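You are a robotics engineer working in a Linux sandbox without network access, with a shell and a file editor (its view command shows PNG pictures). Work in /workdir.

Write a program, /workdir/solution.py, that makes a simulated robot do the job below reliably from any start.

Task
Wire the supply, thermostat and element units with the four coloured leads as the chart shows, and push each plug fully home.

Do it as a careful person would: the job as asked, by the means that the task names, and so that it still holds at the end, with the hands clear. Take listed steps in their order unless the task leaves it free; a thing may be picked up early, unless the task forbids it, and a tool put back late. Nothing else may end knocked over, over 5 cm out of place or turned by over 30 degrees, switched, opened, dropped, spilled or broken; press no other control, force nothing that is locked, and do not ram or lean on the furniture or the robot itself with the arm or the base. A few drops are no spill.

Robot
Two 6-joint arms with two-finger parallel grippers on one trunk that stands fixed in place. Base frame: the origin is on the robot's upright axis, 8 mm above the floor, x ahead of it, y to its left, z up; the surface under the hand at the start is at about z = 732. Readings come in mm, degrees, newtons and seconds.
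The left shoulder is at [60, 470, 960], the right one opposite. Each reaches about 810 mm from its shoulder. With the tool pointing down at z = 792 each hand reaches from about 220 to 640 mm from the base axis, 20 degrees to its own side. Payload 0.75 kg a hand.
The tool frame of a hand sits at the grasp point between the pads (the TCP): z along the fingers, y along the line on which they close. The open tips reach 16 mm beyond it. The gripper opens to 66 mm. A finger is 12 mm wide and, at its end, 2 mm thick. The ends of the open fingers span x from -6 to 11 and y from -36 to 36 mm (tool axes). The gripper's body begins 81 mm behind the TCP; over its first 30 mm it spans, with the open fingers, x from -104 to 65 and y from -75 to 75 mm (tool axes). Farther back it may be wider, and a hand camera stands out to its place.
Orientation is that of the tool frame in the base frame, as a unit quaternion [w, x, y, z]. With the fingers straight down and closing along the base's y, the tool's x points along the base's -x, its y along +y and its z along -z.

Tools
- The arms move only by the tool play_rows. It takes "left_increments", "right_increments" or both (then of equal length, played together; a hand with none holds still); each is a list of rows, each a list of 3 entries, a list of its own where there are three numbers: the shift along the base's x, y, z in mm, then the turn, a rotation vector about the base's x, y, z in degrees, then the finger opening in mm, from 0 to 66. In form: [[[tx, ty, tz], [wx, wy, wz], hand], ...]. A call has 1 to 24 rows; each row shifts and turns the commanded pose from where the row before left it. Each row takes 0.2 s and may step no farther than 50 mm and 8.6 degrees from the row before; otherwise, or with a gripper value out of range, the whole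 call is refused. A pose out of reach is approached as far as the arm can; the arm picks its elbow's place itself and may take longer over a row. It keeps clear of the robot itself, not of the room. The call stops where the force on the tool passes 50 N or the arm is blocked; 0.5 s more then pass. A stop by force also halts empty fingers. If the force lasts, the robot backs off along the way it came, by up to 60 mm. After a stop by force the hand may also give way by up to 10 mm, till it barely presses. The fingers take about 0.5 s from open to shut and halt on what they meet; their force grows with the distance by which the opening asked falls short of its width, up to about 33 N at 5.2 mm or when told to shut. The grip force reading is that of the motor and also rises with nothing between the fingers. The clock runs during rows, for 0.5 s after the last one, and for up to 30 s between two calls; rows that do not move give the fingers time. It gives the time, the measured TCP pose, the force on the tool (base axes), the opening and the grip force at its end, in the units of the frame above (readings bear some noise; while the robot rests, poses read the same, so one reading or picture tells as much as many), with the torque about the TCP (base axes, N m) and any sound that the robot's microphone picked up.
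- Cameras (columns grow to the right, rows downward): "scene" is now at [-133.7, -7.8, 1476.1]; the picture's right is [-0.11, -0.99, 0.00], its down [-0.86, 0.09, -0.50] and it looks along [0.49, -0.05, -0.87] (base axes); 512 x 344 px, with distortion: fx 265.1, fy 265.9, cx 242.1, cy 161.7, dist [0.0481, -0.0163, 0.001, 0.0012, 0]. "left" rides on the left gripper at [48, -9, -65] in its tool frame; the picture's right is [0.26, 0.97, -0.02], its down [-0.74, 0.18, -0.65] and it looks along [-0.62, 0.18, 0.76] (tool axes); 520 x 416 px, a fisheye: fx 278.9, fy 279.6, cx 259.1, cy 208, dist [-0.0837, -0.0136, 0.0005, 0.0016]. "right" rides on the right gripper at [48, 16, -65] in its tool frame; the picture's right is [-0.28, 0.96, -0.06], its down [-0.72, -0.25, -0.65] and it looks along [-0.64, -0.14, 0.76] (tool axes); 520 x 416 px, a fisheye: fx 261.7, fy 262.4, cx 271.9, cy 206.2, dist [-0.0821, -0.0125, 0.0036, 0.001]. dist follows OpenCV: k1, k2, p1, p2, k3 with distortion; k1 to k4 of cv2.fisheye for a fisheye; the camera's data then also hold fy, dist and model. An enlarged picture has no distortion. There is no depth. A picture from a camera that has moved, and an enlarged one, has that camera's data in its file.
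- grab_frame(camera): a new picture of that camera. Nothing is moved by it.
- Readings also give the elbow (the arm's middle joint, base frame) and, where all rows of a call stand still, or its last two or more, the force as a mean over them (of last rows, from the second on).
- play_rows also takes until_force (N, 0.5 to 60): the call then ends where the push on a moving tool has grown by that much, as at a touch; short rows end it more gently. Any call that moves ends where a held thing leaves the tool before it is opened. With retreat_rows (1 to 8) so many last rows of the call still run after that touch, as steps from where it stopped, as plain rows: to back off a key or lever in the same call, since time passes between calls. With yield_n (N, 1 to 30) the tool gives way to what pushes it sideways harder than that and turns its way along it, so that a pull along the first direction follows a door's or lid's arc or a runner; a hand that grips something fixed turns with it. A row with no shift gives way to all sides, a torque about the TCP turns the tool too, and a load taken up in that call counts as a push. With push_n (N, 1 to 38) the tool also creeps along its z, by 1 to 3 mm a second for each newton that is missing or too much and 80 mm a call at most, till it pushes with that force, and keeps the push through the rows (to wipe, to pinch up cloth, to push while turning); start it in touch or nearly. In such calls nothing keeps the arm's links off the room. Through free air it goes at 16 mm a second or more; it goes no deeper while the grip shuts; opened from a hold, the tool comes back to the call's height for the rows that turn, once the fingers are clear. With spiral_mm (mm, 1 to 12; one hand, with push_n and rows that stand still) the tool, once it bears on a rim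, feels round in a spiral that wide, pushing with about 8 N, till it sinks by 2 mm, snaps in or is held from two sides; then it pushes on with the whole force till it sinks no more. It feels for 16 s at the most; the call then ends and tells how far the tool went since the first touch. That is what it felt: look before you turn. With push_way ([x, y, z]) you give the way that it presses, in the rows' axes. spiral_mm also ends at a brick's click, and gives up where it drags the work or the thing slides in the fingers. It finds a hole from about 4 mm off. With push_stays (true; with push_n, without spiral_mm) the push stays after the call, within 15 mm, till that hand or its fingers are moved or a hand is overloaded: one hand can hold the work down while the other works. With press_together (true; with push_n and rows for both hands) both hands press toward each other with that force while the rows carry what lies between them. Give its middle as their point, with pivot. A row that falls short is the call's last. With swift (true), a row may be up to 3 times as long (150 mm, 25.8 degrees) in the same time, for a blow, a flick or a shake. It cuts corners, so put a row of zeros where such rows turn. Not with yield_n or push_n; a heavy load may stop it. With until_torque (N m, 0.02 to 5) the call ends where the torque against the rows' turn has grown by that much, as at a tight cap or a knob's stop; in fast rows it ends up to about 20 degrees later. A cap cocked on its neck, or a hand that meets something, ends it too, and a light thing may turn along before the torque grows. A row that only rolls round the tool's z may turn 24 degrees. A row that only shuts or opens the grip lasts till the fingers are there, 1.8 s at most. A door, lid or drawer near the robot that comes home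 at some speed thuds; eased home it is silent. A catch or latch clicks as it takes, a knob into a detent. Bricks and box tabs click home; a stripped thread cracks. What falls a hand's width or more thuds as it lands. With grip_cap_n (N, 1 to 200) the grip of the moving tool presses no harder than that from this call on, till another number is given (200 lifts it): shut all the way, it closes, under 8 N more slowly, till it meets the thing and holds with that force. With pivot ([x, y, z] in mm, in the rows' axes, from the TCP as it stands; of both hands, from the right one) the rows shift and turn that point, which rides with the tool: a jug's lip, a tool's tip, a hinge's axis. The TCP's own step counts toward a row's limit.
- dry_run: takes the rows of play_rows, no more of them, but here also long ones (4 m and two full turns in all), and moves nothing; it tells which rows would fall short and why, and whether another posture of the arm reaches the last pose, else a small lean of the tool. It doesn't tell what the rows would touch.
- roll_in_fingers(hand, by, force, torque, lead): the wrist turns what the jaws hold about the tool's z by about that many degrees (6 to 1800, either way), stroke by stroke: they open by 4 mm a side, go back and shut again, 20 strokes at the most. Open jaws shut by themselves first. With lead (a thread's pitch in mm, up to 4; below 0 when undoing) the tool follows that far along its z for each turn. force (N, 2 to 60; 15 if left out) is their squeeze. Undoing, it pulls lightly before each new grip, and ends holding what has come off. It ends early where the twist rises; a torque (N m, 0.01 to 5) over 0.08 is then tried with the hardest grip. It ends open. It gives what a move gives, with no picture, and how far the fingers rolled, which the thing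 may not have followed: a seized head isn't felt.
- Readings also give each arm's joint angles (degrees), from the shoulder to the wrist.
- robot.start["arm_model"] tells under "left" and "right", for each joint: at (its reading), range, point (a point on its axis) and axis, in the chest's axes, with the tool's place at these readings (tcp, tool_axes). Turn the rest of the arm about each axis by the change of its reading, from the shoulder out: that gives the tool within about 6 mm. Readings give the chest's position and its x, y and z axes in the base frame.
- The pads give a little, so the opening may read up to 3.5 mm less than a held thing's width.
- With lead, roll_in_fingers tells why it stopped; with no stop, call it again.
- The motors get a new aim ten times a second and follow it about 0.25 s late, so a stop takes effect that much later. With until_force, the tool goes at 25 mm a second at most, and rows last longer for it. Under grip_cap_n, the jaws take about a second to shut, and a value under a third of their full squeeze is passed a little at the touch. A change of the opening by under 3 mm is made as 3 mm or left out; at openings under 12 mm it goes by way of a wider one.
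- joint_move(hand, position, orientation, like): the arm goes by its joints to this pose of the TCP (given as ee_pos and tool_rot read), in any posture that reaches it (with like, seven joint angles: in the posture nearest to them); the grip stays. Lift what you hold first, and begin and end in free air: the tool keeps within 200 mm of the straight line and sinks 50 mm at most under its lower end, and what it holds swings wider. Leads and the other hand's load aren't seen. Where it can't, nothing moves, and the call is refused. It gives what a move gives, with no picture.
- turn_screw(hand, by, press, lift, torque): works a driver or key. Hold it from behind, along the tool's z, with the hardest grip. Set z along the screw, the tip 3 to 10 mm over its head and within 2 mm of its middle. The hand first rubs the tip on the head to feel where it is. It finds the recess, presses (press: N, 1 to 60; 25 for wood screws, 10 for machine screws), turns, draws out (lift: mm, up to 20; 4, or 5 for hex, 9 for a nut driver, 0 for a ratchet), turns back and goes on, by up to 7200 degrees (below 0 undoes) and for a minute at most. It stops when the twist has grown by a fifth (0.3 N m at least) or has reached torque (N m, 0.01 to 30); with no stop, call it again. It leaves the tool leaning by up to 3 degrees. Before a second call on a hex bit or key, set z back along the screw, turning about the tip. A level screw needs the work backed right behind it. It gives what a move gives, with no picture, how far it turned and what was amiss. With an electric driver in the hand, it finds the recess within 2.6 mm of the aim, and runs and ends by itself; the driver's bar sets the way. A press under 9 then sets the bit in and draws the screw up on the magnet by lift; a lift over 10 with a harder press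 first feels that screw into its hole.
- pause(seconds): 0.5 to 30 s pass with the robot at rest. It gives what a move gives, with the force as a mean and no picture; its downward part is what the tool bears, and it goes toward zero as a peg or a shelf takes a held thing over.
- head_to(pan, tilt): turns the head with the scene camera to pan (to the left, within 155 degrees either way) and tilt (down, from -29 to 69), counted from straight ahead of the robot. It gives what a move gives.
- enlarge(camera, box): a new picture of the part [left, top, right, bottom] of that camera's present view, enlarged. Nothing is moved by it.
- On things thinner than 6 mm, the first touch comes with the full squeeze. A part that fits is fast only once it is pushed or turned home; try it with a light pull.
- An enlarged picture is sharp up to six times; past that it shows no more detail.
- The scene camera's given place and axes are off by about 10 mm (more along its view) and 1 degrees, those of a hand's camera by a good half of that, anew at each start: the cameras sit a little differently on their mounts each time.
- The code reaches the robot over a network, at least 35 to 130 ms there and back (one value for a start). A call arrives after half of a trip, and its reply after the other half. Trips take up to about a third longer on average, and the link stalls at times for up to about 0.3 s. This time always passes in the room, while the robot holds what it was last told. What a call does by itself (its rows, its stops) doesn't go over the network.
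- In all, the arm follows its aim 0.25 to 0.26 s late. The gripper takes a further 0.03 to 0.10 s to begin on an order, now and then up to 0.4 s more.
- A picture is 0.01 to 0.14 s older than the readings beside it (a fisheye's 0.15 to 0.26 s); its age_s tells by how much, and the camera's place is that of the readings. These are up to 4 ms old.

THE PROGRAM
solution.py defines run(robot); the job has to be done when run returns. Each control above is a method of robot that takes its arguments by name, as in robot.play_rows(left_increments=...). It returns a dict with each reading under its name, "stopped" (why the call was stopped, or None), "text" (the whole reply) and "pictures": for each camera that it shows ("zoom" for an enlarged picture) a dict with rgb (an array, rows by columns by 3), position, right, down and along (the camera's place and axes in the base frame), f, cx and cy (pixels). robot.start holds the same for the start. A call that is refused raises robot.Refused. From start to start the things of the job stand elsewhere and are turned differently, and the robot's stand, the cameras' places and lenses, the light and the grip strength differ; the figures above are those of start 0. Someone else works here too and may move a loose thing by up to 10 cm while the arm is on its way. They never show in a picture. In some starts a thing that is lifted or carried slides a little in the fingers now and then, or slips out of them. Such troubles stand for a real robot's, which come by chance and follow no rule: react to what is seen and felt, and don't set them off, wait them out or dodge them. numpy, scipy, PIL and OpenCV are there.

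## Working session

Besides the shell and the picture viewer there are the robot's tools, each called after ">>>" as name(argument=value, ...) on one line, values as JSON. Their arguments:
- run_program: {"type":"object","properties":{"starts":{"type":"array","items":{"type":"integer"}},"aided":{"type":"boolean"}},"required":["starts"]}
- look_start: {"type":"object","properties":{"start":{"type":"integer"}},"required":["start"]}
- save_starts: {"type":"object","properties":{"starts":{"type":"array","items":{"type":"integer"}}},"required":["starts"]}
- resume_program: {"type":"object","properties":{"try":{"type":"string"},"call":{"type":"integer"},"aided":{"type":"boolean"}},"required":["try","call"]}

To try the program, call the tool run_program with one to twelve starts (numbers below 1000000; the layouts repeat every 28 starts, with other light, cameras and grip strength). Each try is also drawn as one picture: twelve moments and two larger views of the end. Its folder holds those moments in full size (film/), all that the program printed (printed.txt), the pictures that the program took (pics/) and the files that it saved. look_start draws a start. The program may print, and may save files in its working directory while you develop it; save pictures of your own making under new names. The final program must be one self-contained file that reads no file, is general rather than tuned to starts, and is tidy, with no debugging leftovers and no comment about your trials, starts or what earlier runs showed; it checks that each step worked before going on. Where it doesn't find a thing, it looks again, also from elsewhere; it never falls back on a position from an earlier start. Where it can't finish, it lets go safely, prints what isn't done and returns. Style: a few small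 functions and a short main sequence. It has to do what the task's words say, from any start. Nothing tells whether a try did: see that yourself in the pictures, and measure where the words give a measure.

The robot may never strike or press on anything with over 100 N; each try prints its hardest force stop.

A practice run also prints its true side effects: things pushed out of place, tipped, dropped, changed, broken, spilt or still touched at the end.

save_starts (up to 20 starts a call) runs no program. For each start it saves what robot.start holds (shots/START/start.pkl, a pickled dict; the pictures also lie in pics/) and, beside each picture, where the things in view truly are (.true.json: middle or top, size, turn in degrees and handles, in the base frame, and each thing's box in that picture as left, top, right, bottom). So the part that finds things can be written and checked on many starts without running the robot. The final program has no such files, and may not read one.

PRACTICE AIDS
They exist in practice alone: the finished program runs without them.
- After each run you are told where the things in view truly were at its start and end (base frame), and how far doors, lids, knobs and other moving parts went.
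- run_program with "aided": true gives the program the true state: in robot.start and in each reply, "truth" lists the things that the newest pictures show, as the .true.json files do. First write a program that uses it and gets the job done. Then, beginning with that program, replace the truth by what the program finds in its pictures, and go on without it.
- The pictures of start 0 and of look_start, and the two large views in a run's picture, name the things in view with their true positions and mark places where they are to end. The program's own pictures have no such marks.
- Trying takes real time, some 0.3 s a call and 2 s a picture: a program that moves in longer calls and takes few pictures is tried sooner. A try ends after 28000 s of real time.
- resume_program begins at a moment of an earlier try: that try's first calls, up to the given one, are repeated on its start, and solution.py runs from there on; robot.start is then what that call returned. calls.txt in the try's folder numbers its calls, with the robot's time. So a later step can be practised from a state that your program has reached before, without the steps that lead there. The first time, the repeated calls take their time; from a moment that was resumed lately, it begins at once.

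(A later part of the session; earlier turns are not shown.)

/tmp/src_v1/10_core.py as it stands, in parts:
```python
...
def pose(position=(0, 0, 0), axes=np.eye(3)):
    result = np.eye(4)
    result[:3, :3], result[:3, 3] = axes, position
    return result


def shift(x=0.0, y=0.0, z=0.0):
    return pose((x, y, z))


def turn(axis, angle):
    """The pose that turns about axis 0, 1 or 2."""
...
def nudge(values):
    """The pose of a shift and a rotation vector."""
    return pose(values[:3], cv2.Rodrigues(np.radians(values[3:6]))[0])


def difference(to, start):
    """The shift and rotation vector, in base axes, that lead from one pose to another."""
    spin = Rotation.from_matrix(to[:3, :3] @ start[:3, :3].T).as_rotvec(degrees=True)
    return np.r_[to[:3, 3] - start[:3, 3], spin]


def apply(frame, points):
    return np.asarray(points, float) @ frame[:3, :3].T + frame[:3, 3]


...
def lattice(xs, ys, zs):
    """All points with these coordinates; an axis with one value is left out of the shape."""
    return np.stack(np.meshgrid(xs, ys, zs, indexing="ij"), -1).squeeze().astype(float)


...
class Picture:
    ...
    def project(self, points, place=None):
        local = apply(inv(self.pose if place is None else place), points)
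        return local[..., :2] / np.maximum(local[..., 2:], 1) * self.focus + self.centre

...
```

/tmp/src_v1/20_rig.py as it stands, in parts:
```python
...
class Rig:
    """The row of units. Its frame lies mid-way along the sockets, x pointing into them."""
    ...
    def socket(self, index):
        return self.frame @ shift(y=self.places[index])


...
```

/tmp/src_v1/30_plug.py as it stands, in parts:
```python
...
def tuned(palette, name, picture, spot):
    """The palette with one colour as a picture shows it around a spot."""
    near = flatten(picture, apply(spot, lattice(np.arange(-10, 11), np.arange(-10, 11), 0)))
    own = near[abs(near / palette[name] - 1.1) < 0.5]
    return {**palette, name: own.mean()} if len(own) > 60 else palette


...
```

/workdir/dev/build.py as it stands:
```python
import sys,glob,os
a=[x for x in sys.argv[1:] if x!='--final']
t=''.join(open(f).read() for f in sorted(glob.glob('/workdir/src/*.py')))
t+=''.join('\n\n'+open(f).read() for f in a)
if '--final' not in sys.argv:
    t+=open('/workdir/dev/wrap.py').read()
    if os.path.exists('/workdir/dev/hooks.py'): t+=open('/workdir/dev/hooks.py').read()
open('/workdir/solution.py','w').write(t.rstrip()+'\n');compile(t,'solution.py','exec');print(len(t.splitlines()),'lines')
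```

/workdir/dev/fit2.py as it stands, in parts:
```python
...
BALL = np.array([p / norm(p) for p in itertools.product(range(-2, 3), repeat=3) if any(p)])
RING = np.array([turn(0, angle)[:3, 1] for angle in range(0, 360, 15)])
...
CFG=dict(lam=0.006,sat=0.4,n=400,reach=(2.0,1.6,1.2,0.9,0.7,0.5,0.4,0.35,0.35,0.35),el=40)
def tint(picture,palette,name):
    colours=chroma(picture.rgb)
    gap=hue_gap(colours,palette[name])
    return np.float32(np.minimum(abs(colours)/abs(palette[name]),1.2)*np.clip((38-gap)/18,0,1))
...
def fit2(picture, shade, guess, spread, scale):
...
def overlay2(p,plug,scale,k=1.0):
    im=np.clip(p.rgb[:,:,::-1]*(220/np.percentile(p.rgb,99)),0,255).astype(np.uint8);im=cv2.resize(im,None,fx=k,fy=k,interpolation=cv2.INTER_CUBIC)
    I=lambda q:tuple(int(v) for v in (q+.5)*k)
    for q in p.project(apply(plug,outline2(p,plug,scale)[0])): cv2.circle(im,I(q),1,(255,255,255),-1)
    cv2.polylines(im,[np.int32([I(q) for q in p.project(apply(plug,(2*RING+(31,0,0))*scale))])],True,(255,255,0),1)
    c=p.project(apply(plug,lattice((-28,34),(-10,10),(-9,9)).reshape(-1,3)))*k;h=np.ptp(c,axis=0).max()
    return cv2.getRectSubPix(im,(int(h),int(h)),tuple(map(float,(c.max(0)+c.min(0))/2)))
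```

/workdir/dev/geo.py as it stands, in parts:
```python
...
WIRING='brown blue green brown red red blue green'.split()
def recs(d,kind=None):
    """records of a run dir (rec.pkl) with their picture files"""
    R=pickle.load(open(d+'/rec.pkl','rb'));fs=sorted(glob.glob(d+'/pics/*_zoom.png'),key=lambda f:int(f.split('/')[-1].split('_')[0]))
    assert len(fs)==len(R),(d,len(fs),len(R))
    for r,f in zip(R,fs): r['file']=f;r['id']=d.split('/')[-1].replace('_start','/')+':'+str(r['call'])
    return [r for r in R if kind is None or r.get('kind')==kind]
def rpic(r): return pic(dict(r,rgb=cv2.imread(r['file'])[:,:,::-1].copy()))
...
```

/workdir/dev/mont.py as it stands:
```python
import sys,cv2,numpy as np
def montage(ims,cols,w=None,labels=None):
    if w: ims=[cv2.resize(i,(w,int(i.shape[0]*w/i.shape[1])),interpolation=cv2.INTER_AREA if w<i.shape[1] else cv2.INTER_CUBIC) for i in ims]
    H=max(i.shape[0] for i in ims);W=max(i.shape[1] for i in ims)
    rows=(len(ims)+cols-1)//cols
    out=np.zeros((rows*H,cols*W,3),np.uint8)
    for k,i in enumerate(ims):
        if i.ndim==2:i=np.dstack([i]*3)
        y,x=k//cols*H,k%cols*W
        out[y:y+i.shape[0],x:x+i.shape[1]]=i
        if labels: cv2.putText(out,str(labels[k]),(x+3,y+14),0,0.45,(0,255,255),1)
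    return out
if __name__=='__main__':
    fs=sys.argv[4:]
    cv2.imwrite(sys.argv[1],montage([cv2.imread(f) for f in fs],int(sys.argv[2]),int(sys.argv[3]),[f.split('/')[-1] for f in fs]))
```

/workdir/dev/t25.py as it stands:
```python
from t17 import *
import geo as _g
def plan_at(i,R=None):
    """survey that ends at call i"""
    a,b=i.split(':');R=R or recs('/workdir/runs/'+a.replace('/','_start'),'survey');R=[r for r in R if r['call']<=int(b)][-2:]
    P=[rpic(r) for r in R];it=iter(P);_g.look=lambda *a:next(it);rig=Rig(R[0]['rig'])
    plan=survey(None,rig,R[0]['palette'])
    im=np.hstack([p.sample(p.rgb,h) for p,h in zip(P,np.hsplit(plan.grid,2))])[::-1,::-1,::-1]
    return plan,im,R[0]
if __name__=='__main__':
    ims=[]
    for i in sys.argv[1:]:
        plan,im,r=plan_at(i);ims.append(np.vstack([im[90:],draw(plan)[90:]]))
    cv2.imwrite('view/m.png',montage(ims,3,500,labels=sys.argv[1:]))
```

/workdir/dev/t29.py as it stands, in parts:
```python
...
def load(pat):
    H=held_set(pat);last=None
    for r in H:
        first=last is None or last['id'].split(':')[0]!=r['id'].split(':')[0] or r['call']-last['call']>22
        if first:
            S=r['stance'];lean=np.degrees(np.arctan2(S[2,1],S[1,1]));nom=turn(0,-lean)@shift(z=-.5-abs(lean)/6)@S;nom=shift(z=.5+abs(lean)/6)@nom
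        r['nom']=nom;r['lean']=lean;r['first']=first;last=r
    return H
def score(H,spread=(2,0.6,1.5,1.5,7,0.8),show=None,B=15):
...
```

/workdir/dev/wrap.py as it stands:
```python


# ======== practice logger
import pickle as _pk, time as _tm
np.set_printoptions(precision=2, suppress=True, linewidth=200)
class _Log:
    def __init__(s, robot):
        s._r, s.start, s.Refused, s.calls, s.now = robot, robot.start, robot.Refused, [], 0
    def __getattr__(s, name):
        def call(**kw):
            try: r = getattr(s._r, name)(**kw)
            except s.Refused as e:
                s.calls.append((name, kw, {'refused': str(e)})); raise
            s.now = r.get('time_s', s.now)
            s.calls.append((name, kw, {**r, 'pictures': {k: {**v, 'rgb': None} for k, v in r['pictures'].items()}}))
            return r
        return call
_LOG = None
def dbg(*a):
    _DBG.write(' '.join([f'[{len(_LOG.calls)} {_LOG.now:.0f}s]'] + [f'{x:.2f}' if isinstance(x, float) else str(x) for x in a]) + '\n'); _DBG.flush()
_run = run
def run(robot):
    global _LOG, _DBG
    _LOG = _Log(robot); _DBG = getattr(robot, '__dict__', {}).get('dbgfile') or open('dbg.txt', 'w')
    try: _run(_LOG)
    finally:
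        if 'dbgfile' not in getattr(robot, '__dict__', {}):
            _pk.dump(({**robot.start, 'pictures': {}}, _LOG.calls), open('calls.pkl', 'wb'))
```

View /workdir/view/m.png

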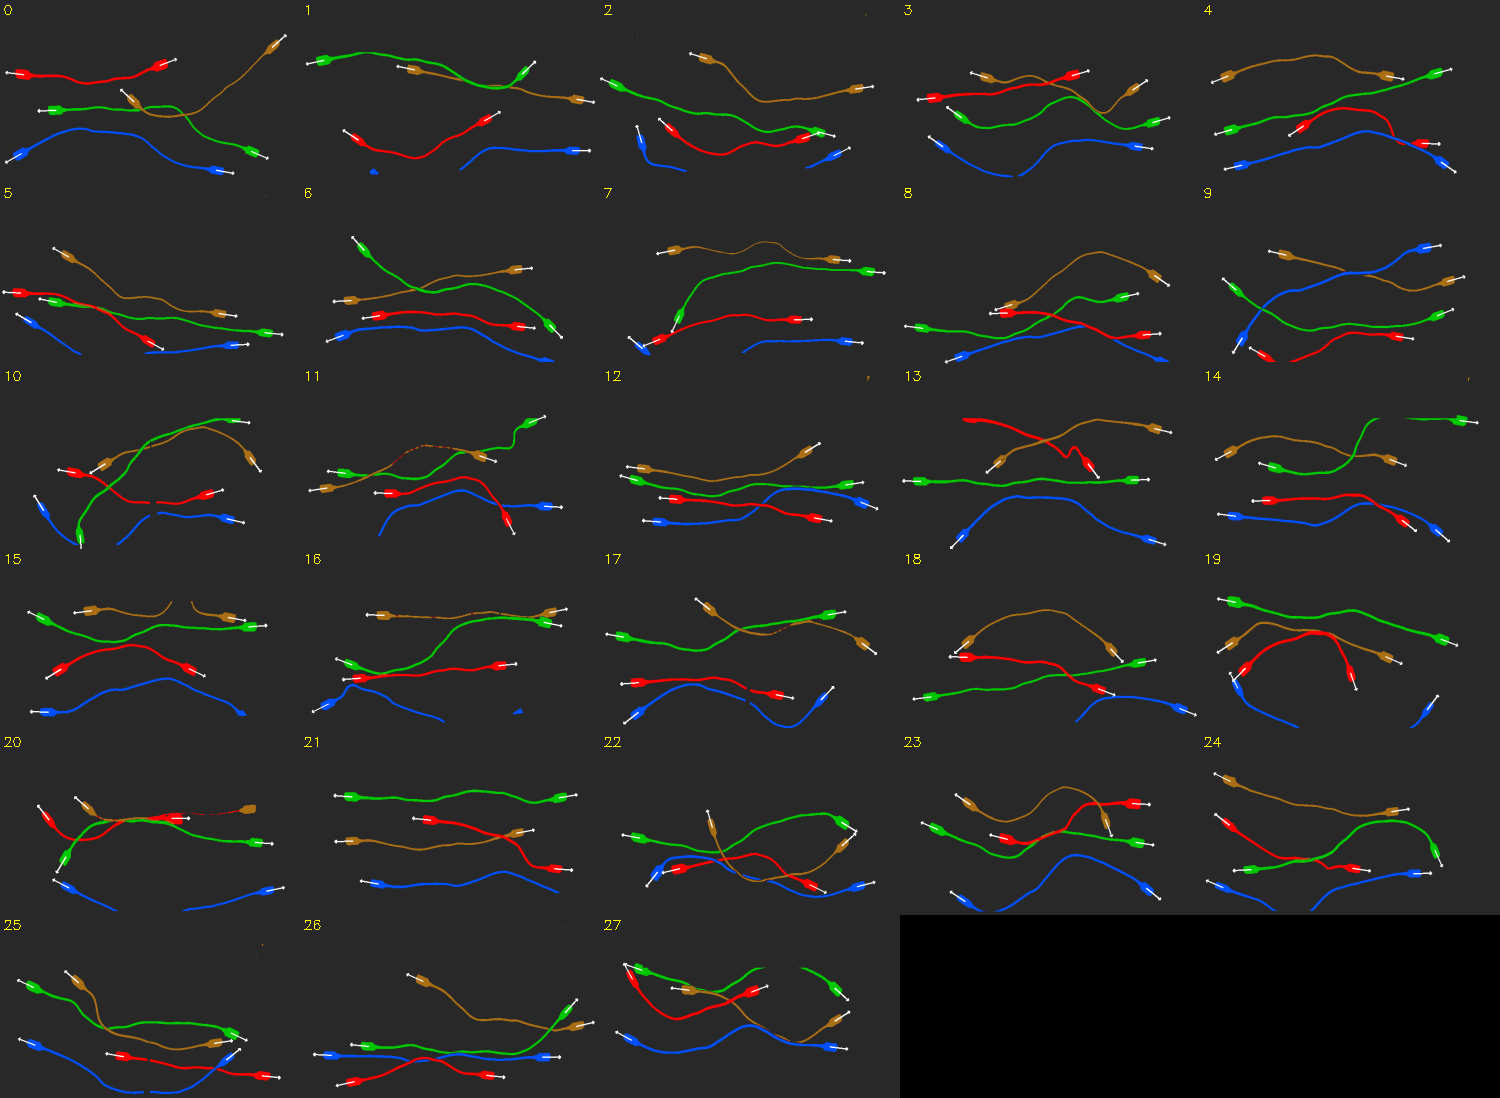

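```bash
cd /workdir && cat > dev/t31.py <<'E'
import fit2 as F
from fit2 import *
import time
R=[r for d in sorted(glob.glob('runs/020_*')) for r in recs(d,'locate') if not r['end']]
F.CFG['reach']=(3,2.4,2.0,1.6,1.2,0.9,0.7,0.5,0.4,0.35,0.35)
for r in R:
    p=r['p']=rpic(r);c=WIRING[r['socket']]
    r['plug'],r['share']=F.fit2(p,F.tint(p,tuned(r['palette'],c,p,r['spot']),c),r['spot'],np.array((4,4,.6,3,5,10.)),r['rig'][5])
    r['d']=difference(inv(r['spot'])@r['plug'],pose())
print(len(R),np.sort([r['share'] for r in R]))
D=np.array([r['d'] for r in R]);print(np.median(D,0),D.std(0),abs(D).max(0))
S=sorted(R,key=lambda r:r['share'])[:24]
for r in S: print(r['id'],r['d'],round(r['share'],2))
cv2.imwrite('view/m.png',montage([overlay2(r['p'],r['plug'],r['rig'][5]) for r in S],6,250,labels=[f"{r['id'][4:]} {r['share']:.2f}" for r in S]))
E
time python3 dev/t31.py
```

```text
92 [0.29 0.39 0.41 0.42 0.44 0.46 0.46 0.47 0.48 0.48 0.48 0.48 0.48 0.49 0.49 0.49 0.49 0.49 0.49 0.5  0.5  0.5  0.51 0.51 0.51 0.51 0.51 0.51 0.51 0.51 0.52 0.52 0.52 0.52 0.52 0.52 0.52 0.52 0.52
 0.52 0.53 0.53 0.53 0.53 0.53 0.53 0.53 0.53 0.53 0.53 0.53 0.53 0.53 0.54 0.54 0.54 0.54 0.54 0.54 0.54 0.54 0.54 0.54 0.55 0.55 0.55 0.55 0.55 0.55 0.55 0.55 0.55 0.56 0.56 0.56 0.56 0.56 0.56
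 0.56 0.56 0.57 0.57 0.57 0.57 0.57 0.57 0.58 0.58 0.59 0.59 0.59 0.62]
[ 2.22 -0.14 -0.17 -0.17  1.19 -0.78] [1.18 1.81 0.23 1.62 4.14 4.09] [ 5.1   4.94  0.68  6.48 20.49 21.44]
020/0:384 [ 1.41 -0.23  0.29 -6.48  0.18 -2.08] 0.29
020/0:495 [ 2.49 -4.71  0.03 -0.96 13.85  8.23] 0.39
020/0:539 [ 2.9  -3.48 -0.16 -2.14 13.1  13.84] 0.41
020/2:352 [ 2.15  0.55 -0.27  1.51  5.35 -1.17] 0.42
020/2:443 [ 0.45 -0.15 -0.32 -3.28 -4.17 -0.84] 0.44
020/5:82 [ 0.71  0.2  -0.58  0.23  3.19  0.41] 0.46
020/6:449 [-1.09  1.12  0.06  0.2  -0.69  1.  ] 0.46
020/2:179 [ 0.13 -0.29 -0.51  0.3   2.1  -0.87] 0.47
020/3:326 [ 0.83 -3.4  -0.09 -1.63  0.88 -3.67] 0.48
020/0:474 [ 2.5  -3.51 -0.17 -0.66 17.49  9.74] 0.48
020/1:529 [ 3.98 -4.94  0.28 -0.64 -6.27 -3.68] 0.48
020/1:460 [ 1.17  1.89 -0.09  0.68  1.2  -0.77] 0.48
020/2:315 [ 2.25  0.14 -0.64  0.95  3.18 -2.77] 0.48
020/5:344 [ 2.91 -2.2  -0.34  0.82  1.33 -3.87] 0.49
020/0:569 [ 1.03 -0.74 -0.21 -2.62  2.59  2.12] 0.49
020/2:515 [ 1.7   0.31 -0.68  0.1  -4.05 -1.64] 0.49
020/2:124 [ 2.57  0.4  -0.65  0.35  3.03 -2.78] 0.49
020/5:240 [ 2.84 -2.22 -0.43 -0.23  0.96 -1.95] 0.49
020/3:140 [ 0.23 -0.5   0.45 -3.33  1.56  0.23] 0.49
020/7:432 [ 1.49 -1.5  -0.43 -1.35  2.04 -3.69] 0.5
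020/5:140 [ 2.63 -2.32 -0.41 -0.41  1.11 -1.56] 0.5
020/3:355 [ 0.52 -1.93 -0.33 -3.81  1.08 -3.46] 0.5
020/2:396 [ 3.84 -0.87 -0.24  2.03  2.37 -1.82] 0.51
020/4:166 [ 2.6   0.81 -0.5  -0.22  1.5   1.84] 0.51
real	0m15.014s
user	0m14.238s
sys	0m0.674s
```

View /workdir/view/m.png

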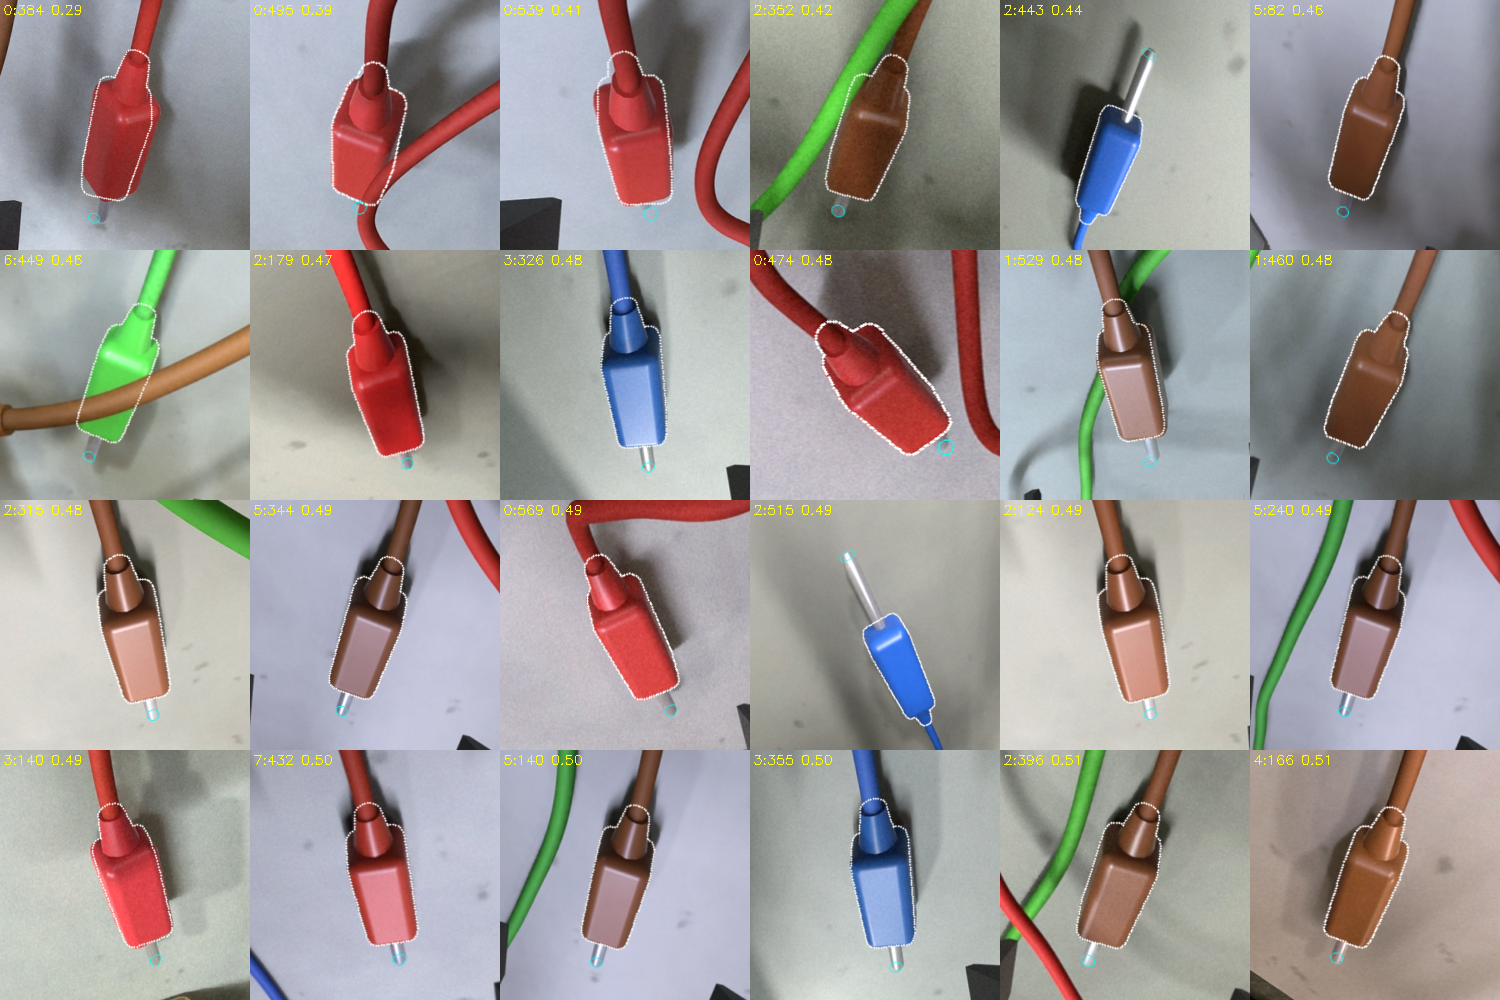

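```bash
cd /workdir && cat > dev/t32.py <<'E'
import fit2 as F
from fit2 import *
R=[r for d in sorted(glob.glob('runs/020_*')) for r in recs(d,'locate') if not r['end']][::3]
F.CFG['reach']=(3,2.4,2.0,1.6,1.2,0.9,0.7,0.5,0.4,0.35,0.35)
for name,T in (('rev',turn(2,180)),('cord',shift(-45)),('side10',shift(0,10)),('side16',shift(0,16)),('yaw40',turn(2,40)),('ahead12',shift(12))):
    S=[]
    for r in R:
        p=r['p']=rpic(r);c=WIRING[r['socket']]
        S.append(F.fit2(p,F.tint(p,tuned(r['palette'],c,p,r['spot']),c),r['spot']@T,np.array((4,4,.6,6,5,10.)),r['rig'][5])[1])
    print(name,np.sort(S))
E
cat > dev/t33.py <<'E'
import fit2 as F
from fit2 import *
R=[r for d in sorted(glob.glob('runs/020_*')) for r in recs(d,'check_sockets')]
F.CFG['reach']=(3,2.4,2.0,1.6,1.2,0.9,0.7,0.5,0.4,0.35,0.35)
O=[];seen=set()
for r in R:
    p=rpic(r);rig=Rig(r['rig'])
    for s in r['filled']:
        q=p.project(rig.points[s]);key=(r['id'].split(':')[0],s,len(r['filled']))
        if not(0<q[0]<p.rgb.shape[1]) or key in seen: continue
        seen.add(key);c=WIRING[s];home=rig.socket(s)@shift(-15*rig.scale)
        plug,share=F.fit2(p,F.tint(p,tuned(r['palette'],c,p,home),c),home,np.array((5,.4,.2,15,1,1.)),rig.scale)
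        O.append(dict(id=r['id']+'/%d'%s,p=p,plug=plug,share=share,d=difference(inv(home)@plug,pose()),sc=rig.scale))
print(len(O),np.percentile([o['share'] for o in O],[0,1,5,25,50,100]));D=np.array([o['d'] for o in O]);print(np.median(D,0),D.std(0),np.percentile(D[:,0],[0,1,2,5,25,50,95,100]))
S=sorted(O,key=lambda r:r['share'])[:12]+sorted(O,key=lambda r:r['d'][0])[:6]
cv2.imwrite('view/m.png',montage([overlay2(r['p'],r['plug'],r['sc'],2) for r in S],6,250,labels=[f"{r['id'][4:]} {r['share']:.2f} {r['d'][0]:.1f}" for r in S]))
E
python3 dev/t32.py & python3 dev/t33.py; wait
```

```text
rev [0.36 0.37 0.38 0.39 0.41 0.41 0.41 0.42 0.43 0.43 0.43 0.43 0.43 0.44 0.44 0.44 0.44 0.45 0.45 0.45 0.45 0.45 0.45 0.45 0.46 0.46 0.46 0.47 0.47 0.48 0.5 ]
cord [0.03 0.15 0.17 0.17 0.18 0.19 0.19 0.2  0.2  0.2  0.2  0.2  0.2  0.2  0.21 0.21 0.21 0.21 0.21 0.21 0.22 0.22 0.22 0.23 0.23 0.23 0.24 0.24 0.24 0.24 0.26]
side10 [0.15 0.42 0.45 0.46 0.48 0.49 0.5  0.5  0.51 0.51 0.51 0.51 0.52 0.52 0.52 0.52 0.52 0.53 0.53 0.53 0.53 0.53 0.54 0.54 0.54 0.55 0.55 0.55 0.56 0.57 0.59]
side16 [0.   0.   0.06 0.08 0.11 0.19 0.41 0.45 0.46 0.48 0.49 0.49 0.49 0.5  0.51 0.51 0.51 0.51 0.52 0.52 0.52 0.52 0.53 0.53 0.54 0.54 0.54 0.54 0.55 0.56 0.58]
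yaw40 [0.42 0.46 0.46 0.47 0.48 0.49 0.49 0.5  0.51 0.51 0.51 0.52 0.52 0.52 0.52 0.52 0.52 0.52 0.53 0.53 0.53 0.53 0.54 0.54 0.54 0.55 0.55 0.56 0.56 0.57 0.59]
ahead12 [0.41 0.45 0.45 0.47 0.47 0.48 0.49 0.49 0.5  0.5  0.5  0.5  0.51 0.51 0.51 0.52 0.52 0.52 0.52 0.52 0.52 0.52 0.53 0.53 0.54 0.54 0.54 0.55 0.55 0.56 0.59]
236 [0.4  0.4  0.44 0.46 0.47 0.55]
[ 0.95 -0.23 -0.    0.77 -0.19 -0.14] [0.46 0.16 0.02 5.37 0.15 0.42] [-4.93  0.24  0.31  0.51  0.76  0.95  1.38  1.61]
```

View /workdir/view/m.png

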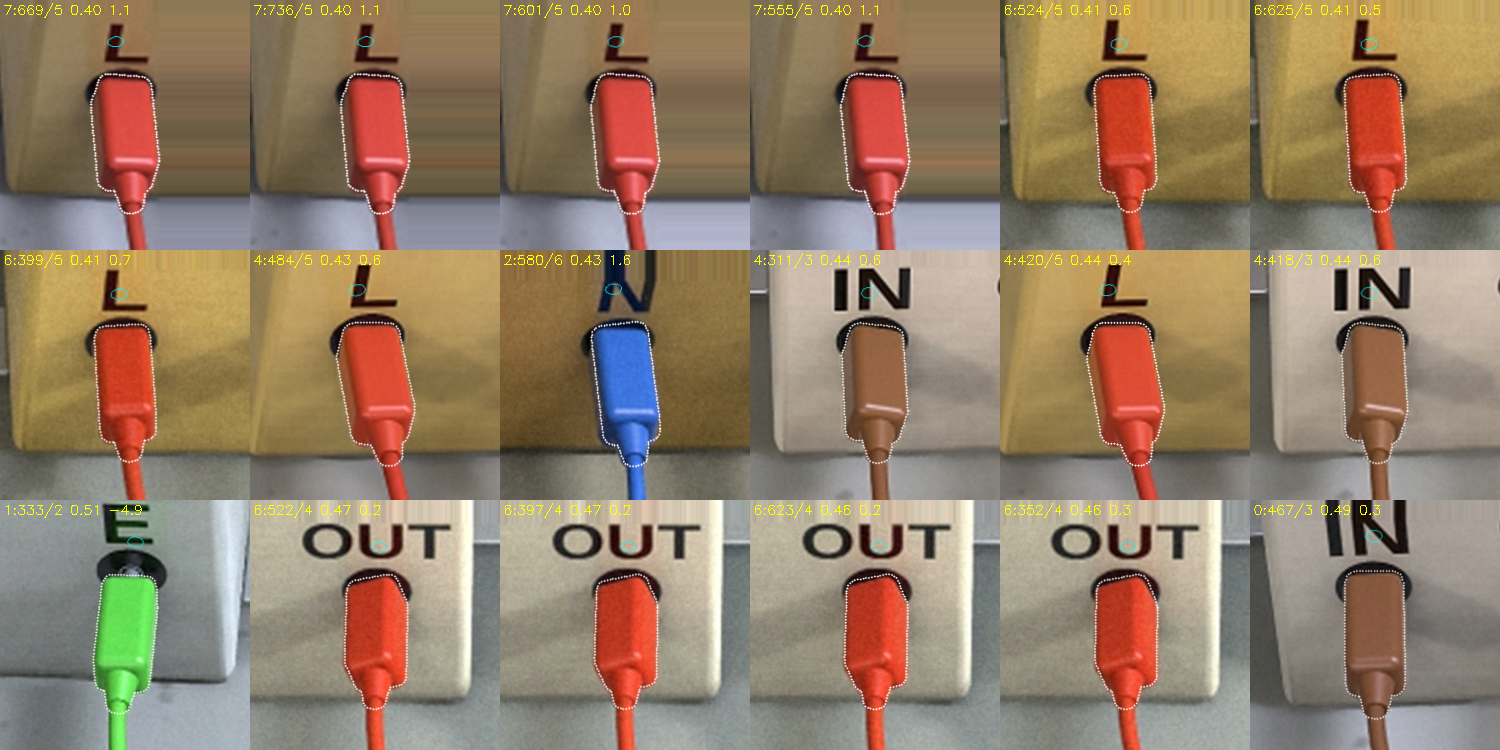

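```bash
cd /workdir && cat > dev/t34.py <<'E'
import fit2 as F
from fit2 import *
import t29
F.CFG['n']=150;F.CFG['el']=20
items=[]
R=[r for d in sorted(glob.glob('runs/020_*')) for r in recs(d,'check_sockets')[-3:]]
for r in R:
    p=rpic(r);rig=Rig(r['rig'])
    for s in r['filled']:
        q=p.project(rig.points[s])
        if 0<q[0]<p.rgb.shape[1] and WIRING[s] in('green','blue') and s<3:
            c=WIRING[s];g=rig.socket(s)@shift(-14*rig.scale);items.append(('s',p,F.tint(p,tuned(r['palette'],c,p,g),c),g,(2,.4,.2,15,1,1.),rig.scale))
for r in [r for d in sorted(glob.glob('runs/020_*')) for r in recs(d,'locate') if not r['end'] and WIRING[r['socket']] in('green','blue')][::3]:
    p=rpic(r);c=WIRING[r['socket']];g=r['spot']@shift(2);items.append(('l',p,F.tint(p,tuned(r['palette'],c,p,g),c),g,(3,3,.4,3,3,6.),r['rig'][5]))
def parts(L=15,W=7,bev=2.8,r0=4.55,r1=2.85,S=9):
    B=np.array([L,W,W])
    return ((lattice(*np.outer(B - bev, (-1, 1))).reshape(-1, 1, 3) + bev * BALL).reshape(-1, 3),np.vstack([r0 * RING - (B[0], 0, 0), r1 * RING - (B[0] + S, 0, 0)]))
for kw in eval(sys.argv[1]):
    F.PARTS=parts(**kw);o={'s':[],'l':[]};x=[]
    for k,p,t,g,sp,sc in items:
        pl,sh=F.fit2(p,t,g,np.array(sp),sc);o[k].append(sh)
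        if k=='s': x.append((inv(g)@pl)[0,3])
    print(kw,{k:round(float(np.mean(v)),4) for k,v in o.items()},np.mean(x).round(2),flush=True)
E
python3 dev/t34.py "[{},dict(L=14.5),dict(L=14),dict(L=14,S=10),dict(L=14.5,S=10),dict(L=14.5,S=8)]" > /tmp/a.txt & python3 dev/t34.py "[dict(W=6.8),dict(L=14.5,W=6.8),dict(bev=2),dict(L=14.5,bev=2),dict(L=14,bev=2),dict(L=14.5,W=7.2)]"; wait; cat /tmp/a.txt
```

```text
{'W': 6.8} {'s': 0.4573, 'l': 0.5419} 0.14
{'L': 14.5, 'W': 6.8} {'s': 0.4336, 'l': 0.5314} 0.38
{'bev': 2} {'s': 0.475, 'l': 0.514} -0.2
{'L': 14.5, 'bev': 2} {'s': 0.4747, 'l': 0.5224} -0.04
{'L': 14, 'bev': 2} {'s': 0.4528, 'l': 0.5247} 0.29
{'L': 14.5, 'W': 7.2} {'s': 0.4661, 'l': 0.5153} 0.15
{} {'s': 0.4743, 'l': 0.5421} -0.0
{'L': 14.5} {'s': 0.4529, 'l': 0.5364} 0.32
{'L': 14} {'s': 0.4293, 'l': 0.526} 0.63
{'L': 14, 'S': 10} {'s': 0.4361, 'l': 0.5112} 0.77
{'L': 14.5, 'S': 10} {'s': 0.455, 'l': 0.5244} 0.4
{'L': 14.5, 'S': 8} {'s': 0.4443, 'l': 0.5398} 0.31
```

```bash
cd /workdir && sed -n 288,315p runs/020_start5/calls.txt | cut -c1-150; grep -n "calibrate" runs/020_start5/dbg.txt | cut -c1-200; python3 dev/t25.py 020/5:79 020/5:248 020/5:291 020/5:341
```

```text
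288 295.2 s enlarge
289 295.7 s enlarge
290 296.0 s enlarge
291 296.1 s enlarge
292 299.0 s play_rows
293 300.8 s play_rows
294 300.9 s enlarge
295 302.6 s play_rows
296 303.4 s play_rows
297 304.1 s play_rows
298 304.9 s play_rows
299 305.6 s play_rows
300 306.4 s play_rows
301 307.1 s play_rows
302 308.3 s play_rows
303 310.3 s play_rows
304 311.6 s play_rows
305 314.4 s play_rows
306 315.7 s play_rows
307 315.8 s enlarge
308 317.4 s play_rows
309 318.2 s play_rows
310 318.9 s play_rows
311 319.7 s play_rows
312 320.4 s play_rows
313 321.2 s play_rows
314 322.0 s play_rows
315 322.7 s play_rows
1:[74 72s] calibrate [489.2   -1.   776.41   0.07 164.89   0.97] [ 1.58  0.88 -1.57 -0.22  0.11 -0.37] [-0.64 -0.3   0.51  2.84  2.31 -3.34  0.67  6.2  -1.58 -0.46 -0.2  -0.35] [ 0.26 -0.03 -0.13  0.7
```

View /workdir/view/m.png

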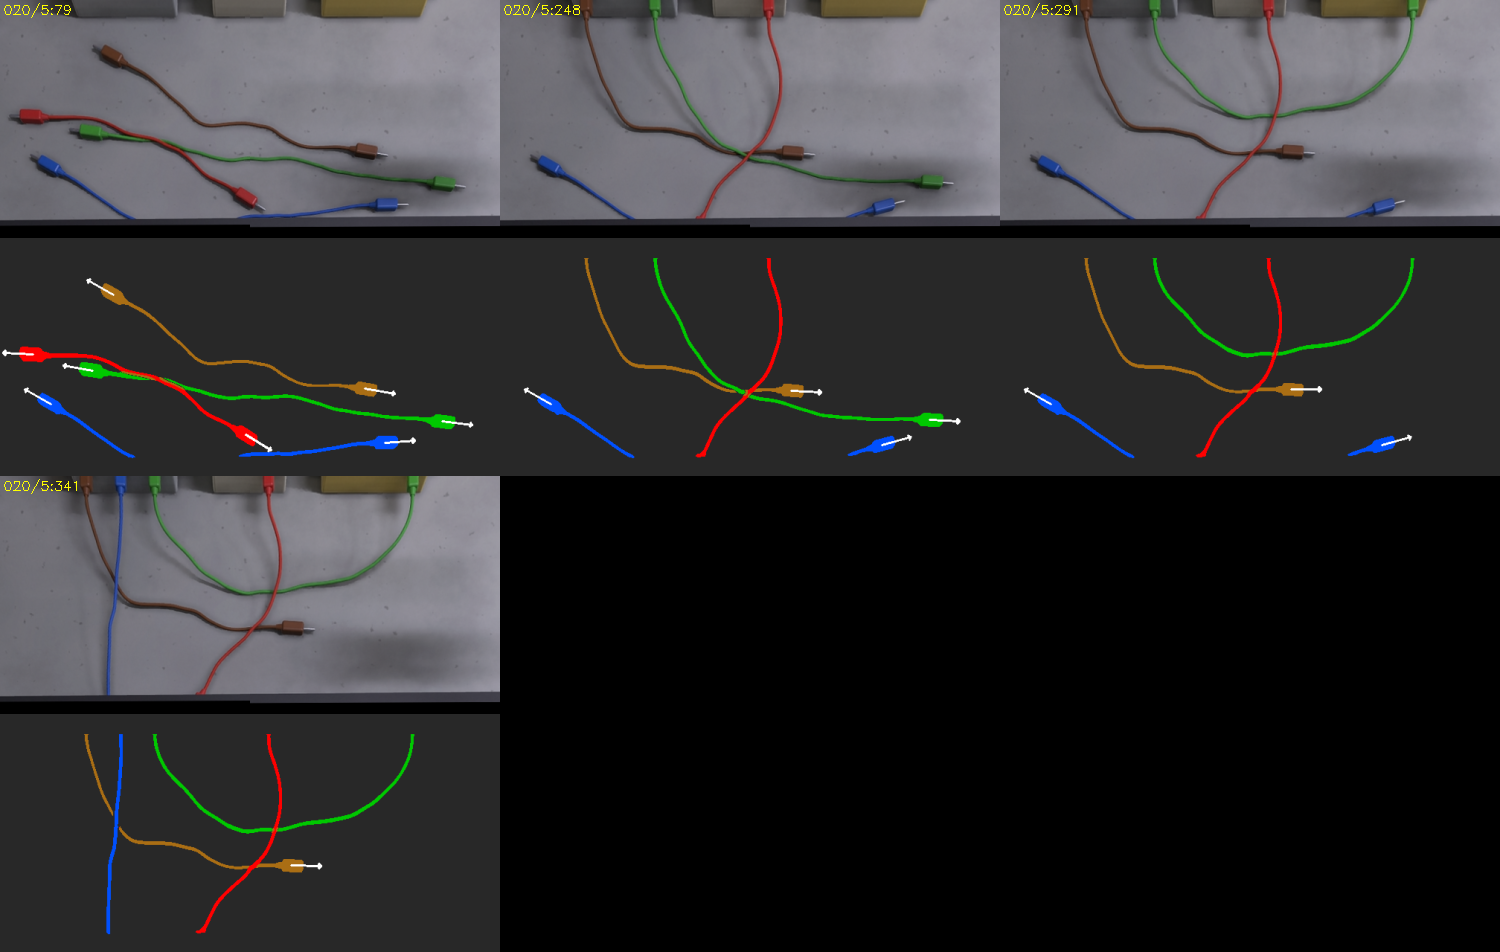

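```bash
cd /workdir && python3 - <<'E'
import pickle
st,c=pickle.load(open('runs/020_start5/calls.pkl','rb'))
rows=[r for k in range(303,307) for r in c[k-1][1]['left_increments']]
print([len(c[k-1][1]['left_increments']) for k in range(303,307)])
open('solution.py','w').write(f'''ROWS={rows}
def run(robot):
    for i in range(0,len(ROWS),3):
        robot.play_rows(left_increments=ROWS[i:i+3]);robot.enlarge(camera="scene",box=[110,100,360,240])
    for i in range(3):
        robot.pause(seconds=5);robot.enlarge(camera="scene",box=[110,100,360,240])
    raise SystemExit
''')
E
```

```text
[7, 4, 11, 4]
```

>>> resume_program(try="020_start5", call=302)

```text
start 5: the program ran to its end; ended at 336 s after 24 calls; force stops 0; side effects: rig blue lead a is still touched; picture: runs/021_start5/film.png
truly, at the start (base frame, mm): blue lead middle [229.0, 48.0, 735.0]; blue plug middle [298.0, 271.0, 739.0], turned -126.0 degrees; blue plug middle [237.0, -194.0, 739.0], turned 14.0 degrees; red lead middle [324.0, 138.0, 737.0]; red plug middle [361.0, 296.0, 739.0], turned -74.0 degrees; red plug middle [244.0, -6.0, 739.0], turned 162.0 degrees; green lead middle [301.0, -27.0, 735.0]; green plug middle [339.0, 216.0, 739.0], turned 56.0 degrees; green plug middle [263.0, -271.0, 739.0], turned -125.0 degrees; brown lead middle [358.0, 17.0, 735.0]; brown plug middle [445.0, 186.0, 739.0], turned 176.0 degrees; brown plug middle [308.0, -167.0, 739.0], turned -90.0 degrees
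truly, at the end (base frame, mm): blue lead middle [247.0, 84.0, 743.0]; blue plug middle [444.0, 162.0, 773.0], turned 95.0 degrees; blue plug middle [202.0, -116.0, 739.0], turned 165.0 degrees; red lead middle [338.0, -9.0, 750.0]; red plug middle [489.0, -29.0, 776.0], turned -89.0 degrees; red plug middle [201.0, 72.0, 739.0], turned 80.0 degrees; green lead middle [392.0, -49.0, 751.0]; green plug middle [490.0, 116.0, 776.0], turned 66.0 degrees; green plug middle [487.0, -214.0, 776.0], turned 91.0 degrees; brown lead middle [357.0, 108.0, 746.0]; brown plug middle [491.0, 204.0, 776.0], turned -86.0 degrees; brown plug middle [309.0, -69.0, 739.0], turned -134.0 degrees; wiring chart middle [750.0, -13.0, 873.0], turned -89.0 degrees
```

```bash
cd /workdir && python3 dev/build.py && python3 dev/mont.py view/m.png 4 370 $(ls runs/021_start5/pics/*zoom.png)
```

```text
1131 lines
```

View /workdir/view/m.png

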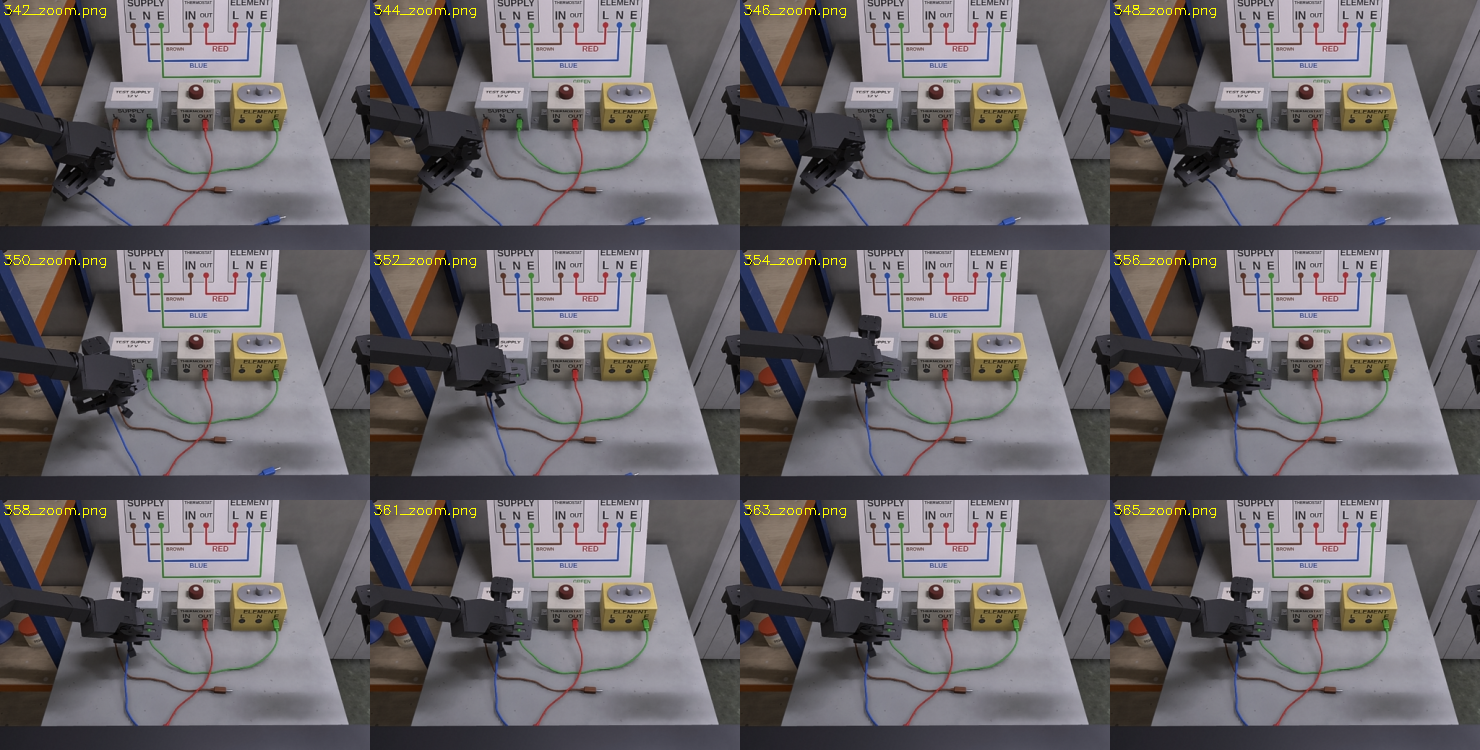

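```bash
cd /workdir
cat > dev/t35.py <<'E'
import fit2 as F
from t29 import *
H=load('runs/020_*');score(H);O=[]
for r in H:
    if r['track'] is None: continue
    sc=r['rig'][5];d=r['d'];held=inv(r['nom'])@nudge(d*(1,0,1,0,1,0))
    tip=np.array([apply(T@held,(31*sc,0,0)) for T in r['track']]);m=(tip[:,0]>4)&(tip[:,0]<9.5)
    k=np.flatnonzero(tip[:,0]<0.8)[-1]
    O.append((r['id'],r['cam'],sc,r['width'],r['ok'],tip[k],tip[m,1:].mean(0) if m.any() else np.zeros(2),tip[-1,0]-16*sc*r['ok'],d))
pickle.dump(O,open('/tmp/O.pkl','wb'))
for run in sorted({o[0].split(':')[0] for o in O}):
  for cam in('left','right'):
    S=[o for o in O if o[0].startswith(run+':') and o[1]==cam];K=[o for o in S if o[4]]
    print(run,cam,round(S[0][2],3),np.median([o[3] for o in S]),'in-hole',np.mean([o[6] for o in K],0),np.std([o[6] for o in K],0),'depth',np.median([o[7] for o in K]).round(1),'fails',*[o[5][1:] for o in S if not o[4]])
E
python3 dev/t35.py
```

```text
med [ 1.5  -0.12 -0.89] mad [1.07 0.83 0.45] max [4.8  2.18 1.9 ] share [0.42 0.45 0.52] d [ 0.83  0.04 -0.17 -0.07  0.39  0.04] [1.43 0.61 1.15 0.49 3.17 0.59]
020/0 left 0.992 12.7 in-hole [ 0.03 -0.88] [0.23 0.17] depth 2.0 fails [ 1.04 -3.63] [ 0.95 -2.7 ] [ 0.59 -3.61]
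020/0 right 0.992 12.75 in-hole [ 0.34 -1.18] [0.09 0.33] depth 1.9 fails [ 0.58 -1.77]
020/1 left 0.934 11.9 in-hole [ 0.3  -1.31] [0.01 0.55] depth -0.6 fails
020/1 right 0.934 11.9 in-hole [ 0.   -0.94] [0.09 0.29] depth 1.7 fails [ 0.84 -0.64]
020/2 left 0.987 12.8 in-hole [-0.22 -0.74] [0.13 0.26] depth 0.7 fails
020/2 right 0.987 12.8 in-hole [-0.03 -0.9 ] [0.15 0.41] depth 1.5 fails [-0.12 -2.29]
020/3 left 0.968 12.6 in-hole [ 0.24 -0.85] [0.33 0.36] depth 0.3 fails [-1.16 -0.06]
020/3 right 0.968 12.6 in-hole [-0.4 -0.6] [0.33 0.34] depth 1.7 fails [ 1.21 -0.56] [ 0.05 -0.36]
020/4 left 0.959 12.6 in-hole [-0.32 -1.6 ] [0.07 0.83] depth 3.0 fails [-0.34 -2.77]
020/4 right 0.959 12.6 in-hole [ 0.58 -0.98] [0.23 0.53] depth 2.8 fails [ 1.16 -1.44] [ 1.8  -1.24]
020/5 left 0.972 12.3 in-hole [ 0.07 -0.51] [0.23 0.41] depth 2.2 fails [-0.81 -1.12] [-1.02 -1.72] [-3.44  0.02] [-1.48 -3.26] [-0.45 -1.33]
020/5 right 0.972 12.6 in-hole [ 0.22 -1.09] [0. 0.] depth 1.4 fails
020/6 left 0.934 12.1 in-hole [-0.94 -0.59] [0.35 0.3 ] depth 1.2 fails [-2.86 -1.  ] [-3.07 -0.82] [-3.22 -3.31] [-0.97 -1.8 ]
020/6 right 0.934 12.1 in-hole [ 0.09 -0.95] [0.15 0.09] depth 1.8 fails
020/7 left 0.948 12.2 in-hole [-0.28 -1.43] [0.33 0.31] depth 1.0 fails [-0.01  3.95] [-1.    4.33] [-2.74  0.55] [-1.13  0.98] [0.08 2.01] [-1.68  5.27] [-3.57  4.06] [-3.69  1.83]
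020/7 right 0.948 12.2 in-hole [-0.48 -0.97] [0.24 0.33] depth 0.6 fails [-0.39 -0.52] [ 2.39 -0.02] [ 4.   -2.32] [ 6.15 -2.72] [ 5.72 -0.49] [3.53 0.01]
```

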